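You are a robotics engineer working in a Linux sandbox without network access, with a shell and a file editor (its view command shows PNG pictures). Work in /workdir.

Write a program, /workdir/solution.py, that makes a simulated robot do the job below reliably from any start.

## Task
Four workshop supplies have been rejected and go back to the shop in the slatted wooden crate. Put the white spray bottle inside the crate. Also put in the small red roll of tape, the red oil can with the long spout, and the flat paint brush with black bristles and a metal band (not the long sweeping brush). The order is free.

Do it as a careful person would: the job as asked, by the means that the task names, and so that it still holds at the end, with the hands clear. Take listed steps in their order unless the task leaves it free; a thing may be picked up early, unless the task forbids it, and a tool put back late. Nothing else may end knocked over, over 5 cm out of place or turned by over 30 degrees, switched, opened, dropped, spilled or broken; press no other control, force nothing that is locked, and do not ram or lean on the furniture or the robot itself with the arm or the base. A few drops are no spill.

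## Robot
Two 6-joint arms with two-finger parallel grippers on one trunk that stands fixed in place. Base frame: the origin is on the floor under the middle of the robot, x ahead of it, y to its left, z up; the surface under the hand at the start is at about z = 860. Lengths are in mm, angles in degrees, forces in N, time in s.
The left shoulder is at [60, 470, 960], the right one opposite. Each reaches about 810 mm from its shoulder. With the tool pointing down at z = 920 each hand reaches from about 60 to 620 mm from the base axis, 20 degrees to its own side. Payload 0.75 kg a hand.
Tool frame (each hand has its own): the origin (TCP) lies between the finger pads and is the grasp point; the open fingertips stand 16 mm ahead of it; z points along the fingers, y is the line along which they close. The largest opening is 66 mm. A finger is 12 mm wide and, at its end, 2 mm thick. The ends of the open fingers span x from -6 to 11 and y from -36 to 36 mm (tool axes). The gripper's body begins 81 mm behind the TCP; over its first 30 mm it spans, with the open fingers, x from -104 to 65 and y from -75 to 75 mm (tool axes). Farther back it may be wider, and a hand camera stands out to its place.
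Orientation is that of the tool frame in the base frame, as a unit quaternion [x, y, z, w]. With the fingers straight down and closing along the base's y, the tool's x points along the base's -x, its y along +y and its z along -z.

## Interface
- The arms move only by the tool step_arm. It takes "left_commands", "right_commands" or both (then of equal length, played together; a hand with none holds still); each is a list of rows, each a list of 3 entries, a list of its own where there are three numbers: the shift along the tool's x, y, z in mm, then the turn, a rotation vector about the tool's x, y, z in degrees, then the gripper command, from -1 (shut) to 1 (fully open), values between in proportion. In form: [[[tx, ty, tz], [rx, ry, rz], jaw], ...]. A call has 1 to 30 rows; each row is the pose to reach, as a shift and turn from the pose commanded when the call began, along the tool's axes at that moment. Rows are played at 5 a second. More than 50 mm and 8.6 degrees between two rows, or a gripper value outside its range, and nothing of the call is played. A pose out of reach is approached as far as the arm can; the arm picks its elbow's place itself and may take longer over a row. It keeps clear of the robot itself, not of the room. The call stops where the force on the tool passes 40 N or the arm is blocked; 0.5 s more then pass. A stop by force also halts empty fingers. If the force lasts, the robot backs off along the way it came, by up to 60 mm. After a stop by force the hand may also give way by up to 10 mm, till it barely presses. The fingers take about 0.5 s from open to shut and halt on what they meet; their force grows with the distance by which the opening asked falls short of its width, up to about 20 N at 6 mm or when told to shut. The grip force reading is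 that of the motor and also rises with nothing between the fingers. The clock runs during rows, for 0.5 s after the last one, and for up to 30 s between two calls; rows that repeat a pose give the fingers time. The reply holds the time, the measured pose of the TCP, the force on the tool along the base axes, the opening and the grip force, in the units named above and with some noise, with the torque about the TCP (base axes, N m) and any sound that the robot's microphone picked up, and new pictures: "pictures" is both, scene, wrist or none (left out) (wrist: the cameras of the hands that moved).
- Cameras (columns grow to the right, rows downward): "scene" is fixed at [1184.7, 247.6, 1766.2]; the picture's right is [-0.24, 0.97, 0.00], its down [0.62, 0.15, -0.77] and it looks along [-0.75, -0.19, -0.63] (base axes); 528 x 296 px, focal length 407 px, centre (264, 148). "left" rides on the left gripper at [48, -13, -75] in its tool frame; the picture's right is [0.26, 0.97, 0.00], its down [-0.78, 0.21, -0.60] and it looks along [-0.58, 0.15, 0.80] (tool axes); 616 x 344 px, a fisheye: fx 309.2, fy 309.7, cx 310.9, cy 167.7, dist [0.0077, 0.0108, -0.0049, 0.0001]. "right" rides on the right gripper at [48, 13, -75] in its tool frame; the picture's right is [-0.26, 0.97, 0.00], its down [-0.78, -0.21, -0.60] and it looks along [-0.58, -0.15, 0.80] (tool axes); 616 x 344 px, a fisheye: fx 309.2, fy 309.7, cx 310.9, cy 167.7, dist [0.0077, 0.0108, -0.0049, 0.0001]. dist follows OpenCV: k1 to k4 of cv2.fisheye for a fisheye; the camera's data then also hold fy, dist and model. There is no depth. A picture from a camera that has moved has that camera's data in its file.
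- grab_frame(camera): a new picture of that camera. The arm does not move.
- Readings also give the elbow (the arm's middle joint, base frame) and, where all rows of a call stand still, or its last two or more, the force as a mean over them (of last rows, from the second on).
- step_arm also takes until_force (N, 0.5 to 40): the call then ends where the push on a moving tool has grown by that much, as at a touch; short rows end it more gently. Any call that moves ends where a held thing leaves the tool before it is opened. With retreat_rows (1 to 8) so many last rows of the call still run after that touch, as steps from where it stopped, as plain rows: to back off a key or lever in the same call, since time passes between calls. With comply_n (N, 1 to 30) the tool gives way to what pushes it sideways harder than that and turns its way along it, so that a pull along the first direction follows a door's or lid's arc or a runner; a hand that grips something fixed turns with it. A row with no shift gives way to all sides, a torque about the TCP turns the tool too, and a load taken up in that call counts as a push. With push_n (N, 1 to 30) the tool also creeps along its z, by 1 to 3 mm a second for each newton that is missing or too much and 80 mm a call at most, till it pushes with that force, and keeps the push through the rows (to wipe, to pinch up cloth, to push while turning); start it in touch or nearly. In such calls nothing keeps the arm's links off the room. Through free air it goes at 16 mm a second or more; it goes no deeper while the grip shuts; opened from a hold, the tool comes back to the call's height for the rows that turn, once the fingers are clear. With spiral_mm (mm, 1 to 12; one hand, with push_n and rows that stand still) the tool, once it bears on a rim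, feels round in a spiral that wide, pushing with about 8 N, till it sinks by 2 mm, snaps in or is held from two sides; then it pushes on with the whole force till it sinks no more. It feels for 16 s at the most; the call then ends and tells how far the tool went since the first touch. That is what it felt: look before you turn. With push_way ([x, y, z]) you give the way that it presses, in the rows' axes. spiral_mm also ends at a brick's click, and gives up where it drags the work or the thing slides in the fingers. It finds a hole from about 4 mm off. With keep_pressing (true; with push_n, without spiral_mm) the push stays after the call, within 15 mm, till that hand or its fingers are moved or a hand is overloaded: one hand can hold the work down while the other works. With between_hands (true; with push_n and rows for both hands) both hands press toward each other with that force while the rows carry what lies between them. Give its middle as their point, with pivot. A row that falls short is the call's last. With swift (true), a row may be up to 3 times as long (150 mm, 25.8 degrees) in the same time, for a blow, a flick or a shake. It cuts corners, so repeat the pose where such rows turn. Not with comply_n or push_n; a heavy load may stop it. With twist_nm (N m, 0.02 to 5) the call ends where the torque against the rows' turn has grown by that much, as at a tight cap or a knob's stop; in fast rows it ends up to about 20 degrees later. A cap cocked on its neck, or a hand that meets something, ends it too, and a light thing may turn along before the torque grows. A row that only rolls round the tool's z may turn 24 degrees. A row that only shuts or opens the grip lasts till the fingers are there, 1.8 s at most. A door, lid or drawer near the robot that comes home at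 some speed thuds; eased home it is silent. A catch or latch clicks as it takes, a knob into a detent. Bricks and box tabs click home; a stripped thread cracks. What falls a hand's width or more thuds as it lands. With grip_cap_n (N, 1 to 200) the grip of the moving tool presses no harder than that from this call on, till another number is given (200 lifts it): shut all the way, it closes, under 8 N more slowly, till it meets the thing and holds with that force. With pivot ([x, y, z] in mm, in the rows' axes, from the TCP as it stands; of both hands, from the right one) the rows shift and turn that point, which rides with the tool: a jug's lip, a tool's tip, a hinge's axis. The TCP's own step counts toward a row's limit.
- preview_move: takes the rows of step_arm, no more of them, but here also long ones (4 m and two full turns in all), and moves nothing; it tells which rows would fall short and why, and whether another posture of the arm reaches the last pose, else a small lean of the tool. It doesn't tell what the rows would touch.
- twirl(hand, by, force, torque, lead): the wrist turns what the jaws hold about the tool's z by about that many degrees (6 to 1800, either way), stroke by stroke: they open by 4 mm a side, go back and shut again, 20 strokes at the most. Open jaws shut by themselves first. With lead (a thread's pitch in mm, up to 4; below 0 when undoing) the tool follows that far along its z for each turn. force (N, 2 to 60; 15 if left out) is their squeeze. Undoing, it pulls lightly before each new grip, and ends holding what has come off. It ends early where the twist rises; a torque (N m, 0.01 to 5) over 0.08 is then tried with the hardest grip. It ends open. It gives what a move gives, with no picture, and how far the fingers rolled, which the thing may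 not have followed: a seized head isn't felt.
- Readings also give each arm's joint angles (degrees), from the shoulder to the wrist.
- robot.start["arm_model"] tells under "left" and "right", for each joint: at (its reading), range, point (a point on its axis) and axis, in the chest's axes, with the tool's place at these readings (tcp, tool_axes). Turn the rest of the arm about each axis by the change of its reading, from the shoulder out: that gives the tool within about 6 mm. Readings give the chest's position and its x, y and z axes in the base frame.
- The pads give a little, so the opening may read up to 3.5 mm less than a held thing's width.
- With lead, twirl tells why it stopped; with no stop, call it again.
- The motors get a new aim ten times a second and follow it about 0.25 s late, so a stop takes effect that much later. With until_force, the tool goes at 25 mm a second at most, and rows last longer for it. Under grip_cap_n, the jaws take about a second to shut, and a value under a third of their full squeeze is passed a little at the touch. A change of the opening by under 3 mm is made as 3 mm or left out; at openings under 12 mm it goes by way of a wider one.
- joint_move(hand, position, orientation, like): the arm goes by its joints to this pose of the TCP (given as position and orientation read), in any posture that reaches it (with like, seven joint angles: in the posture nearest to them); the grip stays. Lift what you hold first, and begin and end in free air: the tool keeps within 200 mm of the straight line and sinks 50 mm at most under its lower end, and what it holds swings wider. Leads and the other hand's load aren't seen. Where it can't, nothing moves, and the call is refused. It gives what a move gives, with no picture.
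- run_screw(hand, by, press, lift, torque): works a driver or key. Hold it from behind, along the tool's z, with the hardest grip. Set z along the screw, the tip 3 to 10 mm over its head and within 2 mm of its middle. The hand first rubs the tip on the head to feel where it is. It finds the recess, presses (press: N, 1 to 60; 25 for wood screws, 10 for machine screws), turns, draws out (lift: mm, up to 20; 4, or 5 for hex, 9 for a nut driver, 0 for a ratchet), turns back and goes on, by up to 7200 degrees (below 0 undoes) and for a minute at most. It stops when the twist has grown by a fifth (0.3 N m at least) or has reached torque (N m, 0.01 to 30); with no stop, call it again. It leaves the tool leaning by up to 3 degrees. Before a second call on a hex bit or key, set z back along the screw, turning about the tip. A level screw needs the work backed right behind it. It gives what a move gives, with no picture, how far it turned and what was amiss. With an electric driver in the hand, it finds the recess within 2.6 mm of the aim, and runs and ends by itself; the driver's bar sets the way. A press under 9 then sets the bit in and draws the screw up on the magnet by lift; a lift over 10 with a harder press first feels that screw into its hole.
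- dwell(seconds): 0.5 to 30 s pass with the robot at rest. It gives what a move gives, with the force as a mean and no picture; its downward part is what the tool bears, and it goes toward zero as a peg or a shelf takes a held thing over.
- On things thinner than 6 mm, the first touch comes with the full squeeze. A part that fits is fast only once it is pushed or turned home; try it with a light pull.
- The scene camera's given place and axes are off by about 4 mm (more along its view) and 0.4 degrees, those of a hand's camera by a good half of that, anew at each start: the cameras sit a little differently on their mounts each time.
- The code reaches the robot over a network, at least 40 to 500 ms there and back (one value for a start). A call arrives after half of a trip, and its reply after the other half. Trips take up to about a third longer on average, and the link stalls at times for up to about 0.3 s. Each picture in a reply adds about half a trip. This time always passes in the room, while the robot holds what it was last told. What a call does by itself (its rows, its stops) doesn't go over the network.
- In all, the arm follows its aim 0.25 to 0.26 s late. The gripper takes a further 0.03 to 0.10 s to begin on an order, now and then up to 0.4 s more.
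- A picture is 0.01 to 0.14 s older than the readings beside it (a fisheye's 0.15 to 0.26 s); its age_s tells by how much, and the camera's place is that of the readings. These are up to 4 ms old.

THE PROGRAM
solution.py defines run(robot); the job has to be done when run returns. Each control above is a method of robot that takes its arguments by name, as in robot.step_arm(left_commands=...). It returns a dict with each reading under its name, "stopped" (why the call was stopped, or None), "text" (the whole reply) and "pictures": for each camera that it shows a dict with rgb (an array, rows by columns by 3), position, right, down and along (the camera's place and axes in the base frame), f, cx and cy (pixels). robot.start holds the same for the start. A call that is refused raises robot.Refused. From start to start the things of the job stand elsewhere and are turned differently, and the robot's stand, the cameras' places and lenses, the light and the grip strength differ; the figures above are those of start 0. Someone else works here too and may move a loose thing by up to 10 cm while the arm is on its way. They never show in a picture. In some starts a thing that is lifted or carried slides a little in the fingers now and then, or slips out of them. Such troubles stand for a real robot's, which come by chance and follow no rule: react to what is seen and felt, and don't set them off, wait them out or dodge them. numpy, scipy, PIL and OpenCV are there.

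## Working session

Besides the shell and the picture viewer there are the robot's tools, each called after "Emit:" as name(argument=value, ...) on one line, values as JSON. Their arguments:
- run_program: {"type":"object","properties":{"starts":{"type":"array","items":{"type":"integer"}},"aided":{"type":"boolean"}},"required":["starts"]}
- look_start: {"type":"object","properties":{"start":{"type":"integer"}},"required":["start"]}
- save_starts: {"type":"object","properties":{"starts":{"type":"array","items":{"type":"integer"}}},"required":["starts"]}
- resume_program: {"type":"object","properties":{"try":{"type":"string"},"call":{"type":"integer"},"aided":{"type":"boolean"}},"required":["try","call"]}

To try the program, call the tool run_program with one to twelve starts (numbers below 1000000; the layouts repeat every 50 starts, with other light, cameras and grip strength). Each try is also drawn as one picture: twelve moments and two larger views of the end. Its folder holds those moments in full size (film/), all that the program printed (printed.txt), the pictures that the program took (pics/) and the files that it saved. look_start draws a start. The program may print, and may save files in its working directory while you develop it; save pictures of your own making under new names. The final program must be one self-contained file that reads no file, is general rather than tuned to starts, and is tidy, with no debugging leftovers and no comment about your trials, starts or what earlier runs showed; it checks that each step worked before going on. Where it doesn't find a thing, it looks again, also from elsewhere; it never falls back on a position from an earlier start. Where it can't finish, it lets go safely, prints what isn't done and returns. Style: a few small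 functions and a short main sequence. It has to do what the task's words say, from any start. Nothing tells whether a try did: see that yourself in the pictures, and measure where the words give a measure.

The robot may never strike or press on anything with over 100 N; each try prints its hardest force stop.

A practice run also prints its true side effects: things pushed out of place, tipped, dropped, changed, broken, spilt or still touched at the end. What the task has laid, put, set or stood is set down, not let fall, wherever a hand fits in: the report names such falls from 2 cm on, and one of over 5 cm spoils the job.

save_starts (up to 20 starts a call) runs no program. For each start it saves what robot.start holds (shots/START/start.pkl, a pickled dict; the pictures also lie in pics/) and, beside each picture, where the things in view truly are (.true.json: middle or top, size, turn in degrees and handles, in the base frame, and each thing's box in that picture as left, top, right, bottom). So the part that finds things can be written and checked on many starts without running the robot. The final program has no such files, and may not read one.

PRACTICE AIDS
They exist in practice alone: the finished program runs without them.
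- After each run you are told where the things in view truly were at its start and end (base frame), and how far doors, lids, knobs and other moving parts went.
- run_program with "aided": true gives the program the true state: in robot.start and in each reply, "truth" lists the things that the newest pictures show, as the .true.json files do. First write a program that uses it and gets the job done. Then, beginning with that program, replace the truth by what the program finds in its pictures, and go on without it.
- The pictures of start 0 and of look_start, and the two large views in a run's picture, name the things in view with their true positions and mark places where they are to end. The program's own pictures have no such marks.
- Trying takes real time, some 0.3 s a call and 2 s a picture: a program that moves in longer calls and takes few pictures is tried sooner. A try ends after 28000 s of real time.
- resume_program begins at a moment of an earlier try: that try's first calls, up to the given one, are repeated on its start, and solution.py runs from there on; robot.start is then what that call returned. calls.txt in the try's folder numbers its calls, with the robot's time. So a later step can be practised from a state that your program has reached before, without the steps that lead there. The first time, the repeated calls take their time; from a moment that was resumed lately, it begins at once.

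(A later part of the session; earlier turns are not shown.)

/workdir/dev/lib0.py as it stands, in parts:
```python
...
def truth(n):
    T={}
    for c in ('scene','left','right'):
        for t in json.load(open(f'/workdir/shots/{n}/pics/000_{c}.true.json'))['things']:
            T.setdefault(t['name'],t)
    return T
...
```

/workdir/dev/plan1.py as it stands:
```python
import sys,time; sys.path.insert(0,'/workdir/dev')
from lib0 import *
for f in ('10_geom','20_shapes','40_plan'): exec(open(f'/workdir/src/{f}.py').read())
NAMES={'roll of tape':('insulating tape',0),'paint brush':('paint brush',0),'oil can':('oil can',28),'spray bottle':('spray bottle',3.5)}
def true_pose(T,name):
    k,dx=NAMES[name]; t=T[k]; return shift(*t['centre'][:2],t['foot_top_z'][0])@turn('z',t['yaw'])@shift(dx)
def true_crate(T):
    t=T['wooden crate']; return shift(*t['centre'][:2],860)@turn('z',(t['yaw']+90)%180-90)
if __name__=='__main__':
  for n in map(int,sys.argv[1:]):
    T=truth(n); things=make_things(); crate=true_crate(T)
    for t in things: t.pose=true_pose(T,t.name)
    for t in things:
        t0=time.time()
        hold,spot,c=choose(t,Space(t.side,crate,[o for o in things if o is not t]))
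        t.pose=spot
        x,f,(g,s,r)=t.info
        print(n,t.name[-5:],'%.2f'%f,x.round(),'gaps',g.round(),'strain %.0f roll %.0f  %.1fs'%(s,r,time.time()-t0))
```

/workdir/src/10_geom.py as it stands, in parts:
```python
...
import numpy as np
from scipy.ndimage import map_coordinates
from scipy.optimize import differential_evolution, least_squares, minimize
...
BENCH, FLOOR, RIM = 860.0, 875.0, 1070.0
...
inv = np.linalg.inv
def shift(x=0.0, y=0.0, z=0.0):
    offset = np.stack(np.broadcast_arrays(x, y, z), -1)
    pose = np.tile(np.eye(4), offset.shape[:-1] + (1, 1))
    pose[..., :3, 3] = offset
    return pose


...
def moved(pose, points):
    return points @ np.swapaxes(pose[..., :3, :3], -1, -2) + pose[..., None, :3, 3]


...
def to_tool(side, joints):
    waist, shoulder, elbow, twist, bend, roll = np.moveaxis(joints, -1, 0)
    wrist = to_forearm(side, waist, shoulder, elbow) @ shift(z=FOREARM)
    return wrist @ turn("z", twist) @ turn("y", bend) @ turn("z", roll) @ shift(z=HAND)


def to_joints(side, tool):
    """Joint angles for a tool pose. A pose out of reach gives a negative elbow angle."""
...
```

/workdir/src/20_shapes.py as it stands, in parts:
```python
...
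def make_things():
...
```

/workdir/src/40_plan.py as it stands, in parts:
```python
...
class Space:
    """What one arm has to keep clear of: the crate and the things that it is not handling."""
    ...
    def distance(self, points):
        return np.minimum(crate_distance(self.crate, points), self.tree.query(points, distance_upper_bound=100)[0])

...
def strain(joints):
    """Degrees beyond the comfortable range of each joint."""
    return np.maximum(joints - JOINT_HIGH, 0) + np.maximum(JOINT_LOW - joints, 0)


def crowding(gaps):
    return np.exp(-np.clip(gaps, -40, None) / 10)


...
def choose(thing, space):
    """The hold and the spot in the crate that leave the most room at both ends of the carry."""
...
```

```bash
cd /workdir; cat >> src/40_plan.py <<'E'


def relax(path, residuals, rounds):
    """Gauss-Newton on the inner knots of a joint path, kept smooth by springs between the knots."""
    steps = np.diff(np.eye(len(path)), axis=0)
    springs = np.kron(steps.T @ steps, np.diag([9, 9, 5, 1.5, 1.5, 0.8]) * 1e-4)
    probes = np.r_[np.zeros((1, 6)), 0.1 * np.eye(6)]
    path, inner = path.copy(), slice(6, -6)
    for _ in range(rounds):
        values = residuals((path + probes[:, None]).reshape(-1, 6)).reshape(7, len(path), -1)
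        slopes = np.moveaxis(values[1:] - values[0], 0, 1) / 0.1
        curvature = springs + block_diag(*(slopes @ np.swapaxes(slopes, 1, 2))) + 2e-4 * np.eye(path.size)
        gradient = springs @ path.ravel() + (slopes @ values[0][..., None]).ravel()
        step = np.linalg.solve(curvature[inner, inner], -gradient[inner]).reshape(-1, 6)
        path[1:-1] += 0.7 * step / np.maximum(1, np.abs(step).max(1, keepdims=True) / 4)
    return path


def resample(points, count, lengths):
    along = np.r_[0, np.cumsum(lengths + 1e-6)]
    return np.array([np.interp(np.linspace(0, along[-1], count), along, column) for column in points.T]).T


def route(space, start, goal, opening, height=0.0, thing=None, hold=None):
    """A joint path that goes up to the given height, over and down, and is then eased away from obstacles."""
    def load_pose(joints):
        return to_tool(space.side, joints) @ inv(hold)

    def comfort(joints):
        tipping = load_pose(joints)[:, :2, 2] * (1.5 if thing.upright else 0.4) if thing else joints[:, :0]
        return np.c_[0.3 * strain(joints), tipping]

    def gaps(joints):
        found = [space.gaps(joints, opening), to_tool(space.side, joints)[:, 2, 3] - BENCH - 30]
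        if thing:
            points = moved(load_pose(joints), thing.points)
            found += [space.distance(points), points[..., 2].min(1) - BENCH - 15]
        return np.column_stack(found)

    def off_line(joints):
        return np.c_[(to_tool(space.side, joints)[:, :3, 3] - np.tile(line, (7, 1))) * (0.02, 0.02, 0.04), comfort(joints)]

    corners = to_tool(space.side, np.array([start, start, goal, goal]))[:, :3, 3]
    corners[1:3, 2] = np.maximum(corners[1:3, 2], height)
    lengths = np.linalg.norm(np.diff(corners, axis=0), axis=1)
    count = int(8 + lengths.sum() / 30 + np.abs(goal - start).max() / 20)
    line = resample(corners, count, lengths)
    path = relax(np.linspace(start, goal, count), off_line, 25)
    path = relax(path, lambda joints: np.c_[np.sqrt(crowding(gaps(joints))), comfort(joints)], 30)
    dense = resample(path, 4 * count, np.ones(count - 1))
    route.info = dense, gaps(dense), comfort(dense)
    return path, gaps(dense).min()
E
sed -i 's/^from scipy.ndimage/from scipy.linalg import block_diag\nfrom scipy.ndimage/' src/10_geom.py
cat > dev/plan2.py <<'E'
from plan1 import *
HOME=np.array([0,-5,62,0,118,0.])
for n in map(int,sys.argv[1:]):
    T=truth(n); things=make_things(); crate=true_crate(T)
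    for t in things: t.pose=true_pose(T,t.name)
    for t in things:
        sp=Space(t.side,crate,[o for o in things if o is not t])
        hold,spot,c=choose(t,sp)
        t0=time.time()
        a=to_joints(t.side,shift(z=40)@t.pose@hold); b=to_joints(t.side,shift(z=25)@spot@hold)
        path,g=route(sp,a,b,t.width,RIM+t.grip[2]+45,t,hold)
        d,G,C=route.info
        P=to_tool(t.side,path)[:,:3,3]
        print(n,t.name[-5:],'ends',t.info[2][0].round(),'gap %.0f at %.2f col %d/%d'%(g,G.min(1).argmin()/len(G),G.min(0).argmin(),G.shape[1]),'strain %.1f'%strain(d).max(),'tip %.0f'%np.degrees(np.arcsin(np.linalg.norm(C[:,6:],axis=1).max()/(1.5 if t.upright else .4))),'maxstep %.0f top %.0f n %d  %.1fs'%(np.linalg.norm(np.diff(P,axis=0),axis=1).max(),P[:,2].max(),len(P),time.time()-t0))
        t.pose=spot
E
cd dev; export OMP_NUM_THREADS=1; (python3 plan2.py 17 34 1 7 27 >/tmp/a & python3 plan2.py 3 12 33 20 0 > /tmp/b; wait); cat /tmp/a /tmp/b
```

```text
17  tape ends [96. 95. 26. 48. 71.] gap 25 at 0.00 col 82/83 strain 0.0 tip 17 maxstep 60 top 1176 n 41  0.5s
17 brush ends [82. 78.  4. 13.  7.] gap 13 at 0.99 col 22/111 strain 0.0 tip 27 maxstep 167 top 1191 n 42  0.6s
17 l can ends [37. 58. 32. 39.  7.] gap 6 at 0.99 col 196/245 strain 0.0 tip 5 maxstep 87 top 1273 n 33  1.1s
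17 ottle ends [40. 72. 59. 95. 34.] gap 6 at 0.88 col 207/277 strain 0.1 tip 12 maxstep 197 top 1403 n 34  1.0s
34  tape ends [58. 72. 20. 29. 60.] gap 25 at 0.00 col 82/83 strain 0.0 tip 16 maxstep 121 top 1183 n 36  0.4s
34 brush ends [95. 95.  5. 15. 19.] gap 15 at 0.99 col 27/111 strain 0.0 tip 22 maxstep 153 top 1188 n 38  0.5s
34 l can ends [22. 39. 32. 41. 11.] gap 10 at 0.99 col 212/245 strain 0.0 tip 5 maxstep 84 top 1273 n 33  1.0s
34 ottle ends [84. 83. 52. 86. 21.] gap 8 at 0.99 col 245/277 strain 0.2 tip 14 maxstep 175 top 1386 n 35  1.0s
1  tape ends [96. 95. 36. 50. 85.] gap 25 at 0.00 col 82/83 strain 0.0 tip 11 maxstep 54 top 1178 n 40  0.4s
1 brush ends [96. 96. 10. 17. 10.] gap 17 at 0.99 col 22/111 strain 0.0 tip 29 maxstep 157 top 1186 n 40  0.5s
1 l can ends [59. 78. 40. 48.  8.] gap 7 at 0.99 col 78/245 strain 0.0 tip 5 maxstep 81 top 1275 n 35  1.2s
1 ottle ends [47. 69. 68. 95. 46.] gap 25 at 0.00 col 276/277 strain 0.1 tip 12 maxstep 103 top 1404 n 37  1.1s
7  tape ends [82. 95. 37. 51. 89.] gap 25 at 0.00 col 82/83 strain 0.0 tip 10 maxstep 59 top 1181 n 38  0.4s
7 brush ends [45. 56. 10. 19. 10.] gap 19 at 0.99 col 27/111 strain 0.0 tip 27 maxstep 152 top 1191 n 36  0.5s
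7 l can ends [59. 57. 29. 36. 12.] gap 11 at 0.99 col 212/245 strain 0.0 tip 3 maxstep 89 top 1275 n 35  1.1s
7 ottle ends [80. 82. 61. 94. 39.] gap 15 at 0.99 col 265/277 strain 0.0 tip 18 maxstep 186 top 1406 n 40  1.2s
27  tape ends [47. 61. 26. 48. 73.] gap 25 at 0.00 col 82/83 strain 0.0 tip 13 maxstep 73 top 1184 n 37  0.4s
27 brush ends [83. 80. 13. 25. 29.] gap 25 at 0.99 col 27/111 strain 0.0 tip 18 maxstep 142 top 1191 n 40  0.7s
27 l can ends [91. 91. 33. 46. 14.] gap 13 at 0.99 col 212/245 strain 0.0 tip 3 maxstep 90 top 1274 n 35  1.1s
27 ottle ends [86. 84. 52. 95. 23.] gap 18 at 0.99 col 240/277 strain 0.0 tip 6 maxstep 96 top 1396 n 40  1.2s
3  tape ends [95. 96. 13. 18. 59.] gap 14 at 0.99 col 42/83 strain 0.0 tip 15 maxstep 146 top 1234 n 42  0.5s
3 brush ends [74. 89. 21. 40. 41.] gap 25 at 0.00 col 110/111 strain 0.0 tip 15 maxstep 87 top 1187 n 39  0.6s
3 l can ends [71. 65. 30. 43. 28.] gap 25 at 0.99 col 244/245 strain 0.0 tip 1 maxstep 86 top 1280 n 37  1.1s
3 ottle ends [55. 83. 56. 90. 32.] gap 0 at 0.53 col 58/277 strain 0.0 tip 8 maxstep 158 top 1360 n 30  0.9s
12  tape ends [51. 64. 17. 25. 57.] gap 22 at 0.98 col 27/83 strain 0.0 tip 17 maxstep 138 top 1186 n 38  0.5s
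12 brush ends [85. 73. 19. 35. 38.] gap 25 at 0.00 col 110/111 strain 0.0 tip 20 maxstep 99 top 1187 n 37  0.5s
12 l can ends [30. 49. 43. 53. 12.] gap 12 at 0.99 col 115/245 strain 0.0 tip 3 maxstep 78 top 1280 n 37  1.1s
12 ottle ends [89. 88. 51. 92. 22.] gap 20 at 0.99 col 212/277 strain 0.1 tip 12 maxstep 113 top 1375 n 34  1.0s
33  tape ends [96. 96. 35. 55. 77.] gap 25 at 0.00 col 82/83 strain 0.0 tip 9 maxstep 55 top 1228 n 40  0.4s
33 brush ends [68. 78. 11. 24. 10.] gap 19 at 0.99 col 0/111 strain 0.0 tip 24 maxstep 146 top 1185 n 39  0.5s
33 l can ends [37. 55. 23. 30. 22.] gap 21 at 0.99 col 88/245 strain 0.0 tip 3 maxstep 88 top 1281 n 36  1.2s
33 ottle ends [34. 67. 62. 84. 40.] gap 25 at 0.99 col 276/277 strain 0.0 tip 6 maxstep 98 top 1384 n 28  0.9s
20  tape ends [65. 81. 29. 47. 71.] gap 25 at 0.00 col 82/83 strain 0.0 tip 13 maxstep 61 top 1186 n 37  0.5s
20 brush ends [69. 81. 28. 50. 50.] gap 25 at 0.00 col 110/111 strain 0.0 tip 13 maxstep 66 top 1188 n 38  0.5s
20 l can ends [41. 48. 28. 44. 21.] gap 23 at 0.99 col 88/245 strain 0.0 tip 3 maxstep 86 top 1275 n 33  1.0s
20 ottle ends [80. 78. 59. 95. 37.] gap 25 at 0.00 col 276/277 strain 0.0 tip 7 maxstep 85 top 1390 n 37  1.2s
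0  tape ends [74. 84. 20. 30. 58.] gap 25 at 0.00 col 82/83 strain 0.0 tip 16 maxstep 118 top 1194 n 38  0.4s
0 brush ends [42. 45. 11. 15. 24.] gap 14 at 0.98 col 27/111 strain 0.0 tip 24 maxstep 149 top 1184 n 37  0.5s
0 l can ends [86. 95. 32. 41. 11.] gap 9 at 0.99 col 196/245 strain 0.0 tip 4 maxstep 85 top 1276 n 36  1.1s
0 ottle ends [70. 86. 55. 93. 29.] gap 5 at 0.82 col 134/277 strain 0.1 tip 13 maxstep 165 top 1391 n 33  1.0s
```

```bash
cd /workdir; ls; ls dev src runs view | head -100; cat src/10_geom.py src/20_shapes.py
```

```text
dev
pics
runs
shots
solution.py
src
start0
view
dev:
an1.py
an2.py
ba.py
base0.py
e1.py
e2.py
kin0.py
lib0.py
plan1.py
plan2.py

runs:
003_start0
004_start0
004_start1
004_start12

src:
10_geom.py
20_shapes.py
40_plan.py

view:
a.png
b.png
import cv2
import numpy as np
from scipy.linalg import block_diag
from scipy.ndimage import map_coordinates
from scipy.optimize import differential_evolution, least_squares, minimize
from scipy.spatial import cKDTree
from scipy.spatial.transform import Rotation

BENCH, FLOOR, RIM = 860.0, 875.0, 1070.0
UPPER_ARM, FOREARM, HAND = 305.9, 300.0, 200.0
SHOULDERS = {"left": (60.0, 470.0, 960.0), "right": (60.0, -470.0, 960.0)}
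inv = np.linalg.inv


def shift(x=0.0, y=0.0, z=0.0):
    offset = np.stack(np.broadcast_arrays(x, y, z), -1)
    pose = np.tile(np.eye(4), offset.shape[:-1] + (1, 1))
    pose[..., :3, 3] = offset
    return pose


def turn(axis, degrees):
    i, j = {"x": (1, 2), "y": (2, 0), "z": (0, 1)}[axis]
    angle = np.radians(degrees)
    pose = np.tile(np.eye(4), np.shape(angle) + (1, 1))
    pose[..., i, i] = pose[..., j, j] = np.cos(angle)
    pose[..., j, i], pose[..., i, j] = np.sin(angle), -np.sin(angle)
    return pose


def moved(pose, points):
    return points @ np.swapaxes(pose[..., :3, :3], -1, -2) + pose[..., None, :3, 3]


def to_forearm(side, waist, shoulder, elbow):
    return shift(*SHOULDERS[side]) @ turn("z", waist) @ turn("y", shoulder) @ shift(z=UPPER_ARM) @ turn("y", elbow)


def to_tool(side, joints):
    waist, shoulder, elbow, twist, bend, roll = np.moveaxis(joints, -1, 0)
    wrist = to_forearm(side, waist, shoulder, elbow) @ shift(z=FOREARM)
    return wrist @ turn("z", twist) @ turn("y", bend) @ turn("z", roll) @ shift(z=HAND)


def to_joints(side, tool):
    """Joint angles for a tool pose. A pose out of reach gives a negative elbow angle."""
    x, y, z = np.moveaxis(tool[..., :3, 3] - HAND * tool[..., :3, 2] - SHOULDERS[side], -1, 0)
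    cosine = (x * x + y * y + z * z - UPPER_ARM ** 2 - FOREARM ** 2) / (2 * UPPER_ARM * FOREARM)
    elbow = np.arccos(np.clip(cosine, -1, 1)) - np.maximum(cosine - 1, 0)
    shoulder = np.arctan2(np.hypot(x, y), z) - np.arctan2(FOREARM * np.sin(elbow), UPPER_ARM + FOREARM * np.cos(elbow))
    arm = np.degrees([np.arctan2(y, x), shoulder, elbow])
    m = np.swapaxes(to_forearm(side, *arm)[..., :3, :3], -1, -2) @ tool[..., :3, :3]
    wrist = np.degrees([np.arctan2(m[..., 1, 2], m[..., 0, 2]), np.arccos(np.clip(m[..., 2, 2], -1, 1)),
                        np.arctan2(m[..., 2, 1], -m[..., 2, 0])])
    return np.stack([*arm, *wrist], -1)


def lathe(colour, *levels):
    """Convex pieces between rings, each ring given as height, half length and half width."""
    angles = np.linspace(0, 2 * np.pi, 14, endpoint=False)
    rings = [np.c_[a * np.cos(angles), b * np.sin(angles), np.full(14, z)] for z, a, b in levels]
    return [(colour, np.r_[low, high]) for low, high in zip(rings, rings[1:])]


def strip(colour, *sections):
    """Convex pieces between upright rectangles, each given as x and z of two ends and a half width."""
    frames = [np.array([(x0, -w, z0), (x0, w, z0), (x1, -w, z1), (x1, w, z1)], float) for x0, z0, x1, z1, w in sections]
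    return [(colour, np.r_[first, second]) for first, second in zip(frames, frames[1:])]


class Thing:
    """A thing to fetch: its shape about its foot, how it may be gripped, and where it is now."""

    def __init__(self, name, side, parts, grip, width, opening, facings, leans, spin, upright=False):
        self.name, self.side, self.parts, self.upright = name, side, parts, upright
        self.grip, self.width, self.opening = grip, width, opening
        self.facings, self.leans, self.spin = facings, leans, spin
        self.points = np.unique(np.concatenate([points for _, points in parts]), axis=0)
        self.pose, self.packed = None, False


def make_things():
    tape = lathe("red", (0, 31, 31), (19, 31, 31))
    brush = (strip("red", (-110, 4, -110, 13, 5), (-100, 3, -100, 14, 13), (-80, 3, -80, 14, 15), (-55, 3, -55, 14, 12),
                   (-28, 3, -28, 14, 9), (-14, 3, -14, 14, 12), (4, 2, 4, 15, 21), (20, 2, 20, 15, 24))
             + strip("grey", (20, 0, 20, 17, 24), (39, 0, 39, 17, 24), (58, 0, 58, 17, 24))
             + strip("black", (58, 1, 58, 16, 24), (84, 2, 84, 15, 25), (110, 4, 110, 13, 25)))
    can = (lathe("red", (0, 39, 39), (22, 39, 39), (44, 39, 39), (66, 39, 39), (92, 18, 18))
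           + lathe("brass", (92, 19.5, 19.5), (108, 19.5, 19.5), (109, 8, 8), (128, 8, 8))
           + strip("brass", (-4, 128, 4, 128, 4), (-12, 147, -5, 151, 4), (-28, 165, -24, 171, 4), (-52, 177, -50, 183, 3),
                   (-75, 181, -75, 186, 3), (-98, 181, -98, 185, 2), (-121, 181, -121, 184, 2))
           + strip("red", (19, 102, 19, 105, 7), (52, 97, 54, 100, 7), (61, 88, 64, 89, 7), (61, 60, 64, 60, 7),
                   (61, 33, 64, 31, 7), (39, 24, 39, 21, 7))
           + strip("grey", (8, 123, 8, 125, 6), (34, 126, 34, 128, 6), (59, 115, 60, 117, 6)))
    bottle = (lathe("white", (0, 52, 29), (26, 52, 29), (52, 52, 29), (78, 52, 29), (105, 52, 29), (128, 41, 25),
                    (150, 28, 20), (174, 15, 15), (202, 15, 15))
              + lathe("green", (202, 16.5, 16.5), (224, 16.5, 16.5), (225, 11, 11), (235, 11, 11))
              + strip("white", (-45, 247, -44, 270, 13), (-12, 236, -10, 268, 13), (20, 234, 27, 265, 13),
                      (36, 223, 37, 254, 13), (43, 223, 44, 228, 13))
              + strip("green", (-59, 251, -59, 266, 7), (-45, 251, -45, 266, 7))
              + strip("green", (-40, 245, -32, 243, 6), (-49, 218, -43, 218, 6), (-47, 198, -41, 198, 6)))
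    return [Thing("roll of tape", "right", tape, (0, 24, 12), 14, 40, (0, 180), (0, 25), 180),
            Thing("paint brush", "left", brush, (-28, 0, 10), 18, 52, (0, 180), (0, 30), 0),
            Thing("oil can", "left", can, (0, 0, 103), 39, 66, (180,), (12, 45), 35, upright=True),
            Thing("spray bottle", "right", bottle, (0, 0, 246), 26, 66, (0, 180), (45, 60), 0, upright=True)]
```

```bash
cd /workdir; cat src/40_plan.py; cat dev/lib0.py dev/base0.py
```

```text
JOINT_LOW = np.array([-120, -85, 14, -150, 20, -163])
JOINT_HIGH = np.array([120, 75, 158, 150, 121, 163])
CRATE_BOXES = np.array([[(195.5, 0, 105), (4.5, 150, 105)], [(0, 145.5, 105), (200, 4.5, 105)],
                        [(179, 129, 105), (12, 12, 105)]])
FINGER_BALLS = np.array([(0, 1, 12, 5), (0, 3, -3, 7), (0, 6, -20, 11), (-11, 8, -38, 10), (11, 8, -38, 10),
                         (-19, 9, -56, 11), (19, 9, -56, 11), (0, 9, -68, 17)], float)
HAND_BALLS = np.array([(x, y, -92, 15) for x in (-8, 8) for y in (-62, -37, -12, 12, 37, 62)]
                      + [(54, 0, -84, 16), (30, 0, -92, 15), (0, 0, -122, 33), (0, 0, -160, 30), (0, 0, -200, 32),
                         (-50, 0, -124, 18), (-84, 0, -116, 30)], float)
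FOREARM_BALLS = np.array([(0, 0, z, 30 if 120 < z < 210 else 24) for z in range(0, 300, 18)], float)


def crate_distance(crate, points):
    folded = np.abs((points - crate[:3, 3]) @ crate[:3, :3])
    beyond = np.abs(folded[..., None, :] - CRATE_BOXES[:, 0]) - CRATE_BOXES[:, 1]
    return (np.linalg.norm(np.maximum(beyond, 0), axis=-1) + np.minimum(beyond.max(-1), 0)).min(-1)


class Space:
    """What one arm has to keep clear of: the crate and the things that it is not handling."""

    def __init__(self, side, crate, others):
        self.side, self.crate = side, crate
        self.tree = cKDTree(np.concatenate([np.zeros((1, 3))] + [moved(t.pose, t.points) for t in others if t.pose is not None]))

    def distance(self, points):
        return np.minimum(crate_distance(self.crate, points), self.tree.query(points, distance_upper_bound=100)[0])

    def gaps(self, joints, opening):
        """How far each ball of the hand and the forearm is from touching something."""
        finger = FINGER_BALLS + (0, opening / 2, 0, 0)
        hand = np.r_[finger, finger * (1, -1, 1, 1), HAND_BALLS]
        centres = np.concatenate([moved(to_tool(self.side, joints), hand[:, :3]),
                                  moved(to_forearm(self.side, *joints[:, :3].T), FOREARM_BALLS[:, :3])], 1)
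        gaps = self.distance(centres) - np.r_[hand[:, 3], FOREARM_BALLS[:, 3]]
        own = np.linalg.norm(centres[:, len(hand):] - centres[:, len(hand) - 1, None], axis=-1) - 35
        return np.c_[gaps, own.min(1)]


def strain(joints):
    """Degrees beyond the comfortable range of each joint."""
    return np.maximum(joints - JOINT_HIGH, 0) + np.maximum(JOINT_LOW - joints, 0)


def crowding(gaps):
    return np.exp(-np.clip(gaps, -40, None) / 10)


def hold_of(thing, facing, lean, spin):
    """The tool's pose in the thing's frame, with the pads at its grip point."""
    x, y, z = thing.grip
    return shift(x, 0, z) @ turn("z", spin) @ shift(y=y) @ turn("z", facing) @ turn("y", 180 - lean) @ shift(z=-8)


def choose(thing, space):
    """The hold and the spot in the crate that leave the most room at both ends of the carry."""
    def unpack(v):
        facing = np.take(thing.facings, v[0].astype(int))
        hold = hold_of(thing, facing, v[1], v[2])
        return hold, space.crate @ shift(v[3], v[4], FLOOR - BENCH + v[6]) @ turn("z", v[5] - v[2] - facing)

    def terms(v):
        hold, spot = unpack(v)
        poses = [thing.pose @ hold, thing.pose @ hold @ shift(z=-50), spot @ hold, shift(z=50) @ spot @ hold]
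        joints = [to_joints(space.side, pose) for pose in poses]
        openings = thing.opening, thing.opening, thing.width + 20, thing.width + 20
        gaps = [space.gaps(q, opening).min(1) for q, opening in zip(joints, openings)]
        gaps.append(space.distance(moved(spot, thing.points)).min(1))
        return np.array(gaps), sum(strain(q).sum(1) for q in joints), np.abs(joints[0][:, 5]) + np.abs(joints[2][:, 5])

    def cost(v):
        gaps, strained, roll = terms(v)
        return crowding(gaps).sum(0) + 0.2 * strained + 0.01 * v[6] + 0.0003 * np.abs(v[2]) * thing.upright + 0.0001 * roll

    bounds = [(0, len(thing.facings) - 0.01), thing.leans, (-thing.spin, thing.spin), (-150, 150), (-100, 100),
              (-130, 130), (0, 0 if thing.upright else 14)]
    best = differential_evolution(cost, bounds, vectorized=True, updating="deferred", popsize=20, maxiter=70,
                                  polish=False, seed=0)
    thing.info = best.x, best.fun, [a[..., 0] for a in terms(best.x[:, None])]
    return (*unpack(best.x), best.fun)


def relax(path, residuals, rounds):
    """Gauss-Newton on the inner knots of a joint path, kept smooth by springs between the knots."""
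    steps = np.diff(np.eye(len(path)), axis=0)
    springs = np.kron(steps.T @ steps, np.diag([9, 9, 5, 1.5, 1.5, 0.8]) * 1e-4)
    probes = np.r_[np.zeros((1, 6)), 0.1 * np.eye(6)]
    path, inner = path.copy(), slice(6, -6)
    for _ in range(rounds):
        values = residuals((path + probes[:, None]).reshape(-1, 6)).reshape(7, len(path), -1)
        slopes = np.moveaxis(values[1:] - values[0], 0, 1) / 0.1
        curvature = springs + block_diag(*(slopes @ np.swapaxes(slopes, 1, 2))) + 2e-4 * np.eye(path.size)
        gradient = springs @ path.ravel() + (slopes @ values[0][..., None]).ravel()
        step = np.linalg.solve(curvature[inner, inner], -gradient[inner]).reshape(-1, 6)
        path[1:-1] += 0.7 * step / np.maximum(1, np.abs(step).max(1, keepdims=True) / 4)
    return path


def resample(points, count, lengths):
    along = np.r_[0, np.cumsum(lengths + 1e-6)]
    return np.array([np.interp(np.linspace(0, along[-1], count), along, column) for column in points.T]).T


def route(space, start, goal, opening, height=0.0, thing=None, hold=None):
    """A joint path that goes up to the given height, over and down, and is then eased away from obstacles."""
    def load_pose(joints):
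        return to_tool(space.side, joints) @ inv(hold)

    def comfort(joints):
        tipping = load_pose(joints)[:, :2, 2] * (1.5 if thing.upright else 0.4) if thing else joints[:, :0]
        return np.c_[0.3 * strain(joints), tipping]

    def gaps(joints):
        found = [space.gaps(joints, opening), to_tool(space.side, joints)[:, 2, 3] - BENCH - 30]
        if thing:
            points = moved(load_pose(joints), thing.points)
            found += [space.distance(points), points[..., 2].min(1) - BENCH - 15]
        return np.column_stack(found)

    def off_line(joints):
        return np.c_[(to_tool(space.side, joints)[:, :3, 3] - np.tile(line, (7, 1))) * (0.02, 0.02, 0.04), comfort(joints)]

    corners = to_tool(space.side, np.array([start, start, goal, goal]))[:, :3, 3]
    corners[1:3, 2] = np.maximum(corners[1:3, 2], height)
    lengths = np.linalg.norm(np.diff(corners, axis=0), axis=1)
    count = int(8 + lengths.sum() / 30 + np.abs(goal - start).max() / 20)
    line = resample(corners, count, lengths)
    path = relax(np.linspace(start, goal, count), off_line, 25)
    path = relax(path, lambda joints: np.c_[np.sqrt(crowding(gaps(joints))), comfort(joints)], 30)
    dense = resample(path, 4 * count, np.ones(count - 1))
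    route.info = dense, gaps(dense), comfort(dense)
    return path, gaps(dense).min()
import pickle, json, numpy as np, cv2
def load(n):
    return pickle.load(open(f'/workdir/shots/{n}/start.pkl','rb'))
def truth(n):
    T={}
    for c in ('scene','left','right'):
        for t in json.load(open(f'/workdir/shots/{n}/pics/000_{c}.true.json'))['things']:
            T.setdefault(t['name'],t)
    return T
def sheet(ims,cols,name,scale=1):
    h=max(i.shape[0] for i in ims); w=max(i.shape[1] for i in ims)
    rows=(len(ims)+cols-1)//cols
    S=np.zeros((rows*h,cols*w,3),np.uint8)
    for k,i in enumerate(ims):
        S[k//cols*h:k//cols*h+i.shape[0],k%cols*w:k%cols*w+i.shape[1]]=i
    if scale!=1: S=cv2.resize(S,None,fx=scale,fy=scale,interpolation=cv2.INTER_CUBIC)
    cv2.imwrite(f'/workdir/view/{name}.png',S[...,::-1])
from scipy.spatial.transform import Rotation as Rot
np.set_printoptions(precision=1, suppress=True, linewidth=200)
def axes(p): return np.array([p['right'],p['down'],p['along']],float)
def proj(p,X):
    c=(np.asarray(X,float)-p['position'])@axes(p).T
    if 'dist' in p:
        r=np.hypot(c[...,0],c[...,1]); th=np.arctan2(r,c[...,2]); k=p['dist']
        td=th*(1+k[0]*th**2+k[1]*th**4+k[2]*th**6+k[3]*th**8); s=td/np.maximum(r,1e-9)
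        return np.stack([p['cx']+p['f']*s*c[...,0],p['cy']+p['fy']*s*c[...,1]],-1)
    return np.stack([p['cx']+p['f']*c[...,0]/c[...,2],p['cy']+p['f']*c[...,1]/c[...,2]],-1)
def rays(p,uv):
    uv=np.asarray(uv,float)
    x=(uv[...,0]-p['cx'])/p['f']; y=(uv[...,1]-p['cy'])/p.get('fy',p['f'])
    if 'dist' in p:
        td=np.hypot(x,y); th=td.copy(); k=p['dist']
        for _ in range(6): th=td/(1+k[0]*th**2+k[1]*th**4+k[2]*th**6+k[3]*th**8)
        s=np.sin(th)/np.maximum(td,1e-9); d=np.stack([x*s,y*s,np.cos(th)],-1)
    else:
        d=np.stack([x,y,np.ones_like(x)],-1); d/=np.linalg.norm(d,axis=-1,keepdims=True)
    return d@axes(p)
def onz(p,uv,z):
    d=rays(p,uv); return p['position']+d*((z-p['position'][2])/d[...,2])[...,None]
def rz(a): return Rot.from_euler('z',a,degrees=True).as_matrix()
def box_edges(t,n=30):
    c=np.array(t['centre']); s=np.array(t['size'])/2; E=[]
    for a in range(3):
        for i in (-1,1):
            for j in (-1,1):
                v=np.zeros((n,3)); v[:,a]=np.linspace(-1,1,n); v[:,(a+1)%3]=i; v[:,(a+2)%3]=j
                E.append(c+(v*s)@rz(t['yaw']).T)
    return E
def draw(im,p,E,col=(0,255,0),sc=1):
    for e in E:
        ok=((e-p['position'])@p['along'])>0
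        u=proj(p,e[ok])
        if len(u)>1: cv2.polylines(im,[np.int32((u*sc+(sc-1)/2)*16)],False,col,1,cv2.LINE_AA,4)
def ortho(p,z,x0,x1,y0,y1,res=1.0):
    X,Y=np.meshgrid(np.arange(x1,x0,-res),np.arange(y1,y0,-res),indexing='ij')
    u=proj(p,np.stack([X,Y,np.full_like(X,z,dtype=float)],-1)).astype(np.float32)
    return cv2.remap(p['rgb'],u[...,0],u[...,1],cv2.INTER_CUBIC)
def plane_view(p,o,a,b,ra,rb,res=.4,grid=10):
    A,B=np.meshgrid(np.arange(ra[0],ra[1],res),np.arange(rb[1],rb[0],-res))
    X=np.array(o)+A[...,None]*np.array(a)+B[...,None]*np.array(b)
    u=proj(p,X).astype(np.float32)
    im=cv2.remap(p['rgb'],u[...,0],u[...,1],cv2.INTER_CUBIC)
    im=(255*(im/255.)**.7).astype(np.uint8); ov=im.copy()
    for v in range(-400,401,grid):
        c=(0,255,255) if v%50==0 else (120,160,255)
        x=int((v-ra[0])/res); y=int((rb[1]-v)/res)
        cv2.line(ov,(x,0),(x,9999),c); cv2.line(ov,(0,y),(9999,y),c)
    im=cv2.addWeighted(im,.72,ov,.28,0)
    for v in range(-400,401,50):
        cv2.putText(im,str(v),(int((v-ra[0])/res)-8,12),0,.45,(255,255,0),1); cv2.putText(im,str(v),(0,int((rb[1]-v)/res)+4),0,.45,(255,255,0),1)
    return im
import pickle
import numpy as np, cv2
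from scipy.spatial.transform import Rotation as Rot
np.set_printoptions(precision=1, suppress=True, linewidth=200)
LOG=[]
def tool(az, tilt, roll=0):
    """tool leaning by tilt from straight down toward azimuth az; then rolled about own z"""
    return Rot.from_euler('ZYZ',[az,180-tilt,roll],degrees=True)
class Arm:
    def __init__(s, robot, side):
        s.robot, s.side = robot, side
        s.read(robot.start); s.cp, s.cR = s.p.copy(), s.R; s.jaw=1.0
    def read(s, r):
        s.r=r
        s.p=np.array(r[s.side+'_position'],float); s.R=Rot.from_quat(r[s.side+'_orientation'])
        s.f=np.array(r[s.side+'_force']); s.w=r[s.side+'_grip_width']; s.q=r[s.side+'_joint angles']
    def go(s, p=None, R=None, jaw=None, step=40, turn=7, tag='', hold=0, **kw):
        p=s.cp if p is None else np.array(p,float); R=s.cR if R is None else R
        if jaw is not None: s.jaw=jaw
        rv=(s.cR.inv()*R).as_rotvec(degrees=True)
        n=int(max(1,np.ceil(np.linalg.norm(p-s.cp)/step),np.ceil(np.linalg.norm(rv)/turn)))
        poses=[(s.cp+(p-s.cp)*k/n, s.cR*Rot.from_rotvec(rv*k/n,degrees=True)) for k in range(1,n+1)]
        poses+=poses[-1:]*hold
        return s.play(poses,tag,**kw)
    def play(s,poses,tag='',**kw):
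        pics=kw.pop('pictures',None)
        while poses:
            part,poses=poses[:18],poses[18:]
            rows=[[s.cR.inv().apply(a-s.cp).tolist(),(s.cR.inv()*b).as_rotvec(degrees=True).tolist(),s.jaw] for a,b in part]
            if pics and not poses: kw['pictures']=pics
            r=s.robot.step_arm(**{s.side+'_commands':rows},**kw)
            s.read(r); s.cp,s.cR=part[-1]
            print(tag,s.side,'t',r['time'],'cmd',s.cp,'err',s.p-s.cp,(s.R*s.cR.inv()).as_rotvec(degrees=True),'f',s.f,'w',s.w,'q',s.q,r['stopped'] or '')
            LOG.append(dict(tag=tag,side=s.side,cp=s.cp,cR=s.cR.as_quat(),r=r))
            if r['stopped']:
                print(r['text'])
                s.cp,s.cR=s.p.copy(),s.R
                break
        return r
    def shot(s,tag='',cam=None):
        r=s.robot.grab_frame(camera=cam or s.side)
        LOG.append(dict(tag=tag,side=s.side,cp=s.cp,cR=s.cR.as_quat(),r=r,state=s.r))
        return r
def things(r):
    t=r['truth']
    return t
def save():
    pickle.dump(LOG,open('log.pkl','wb'))
```

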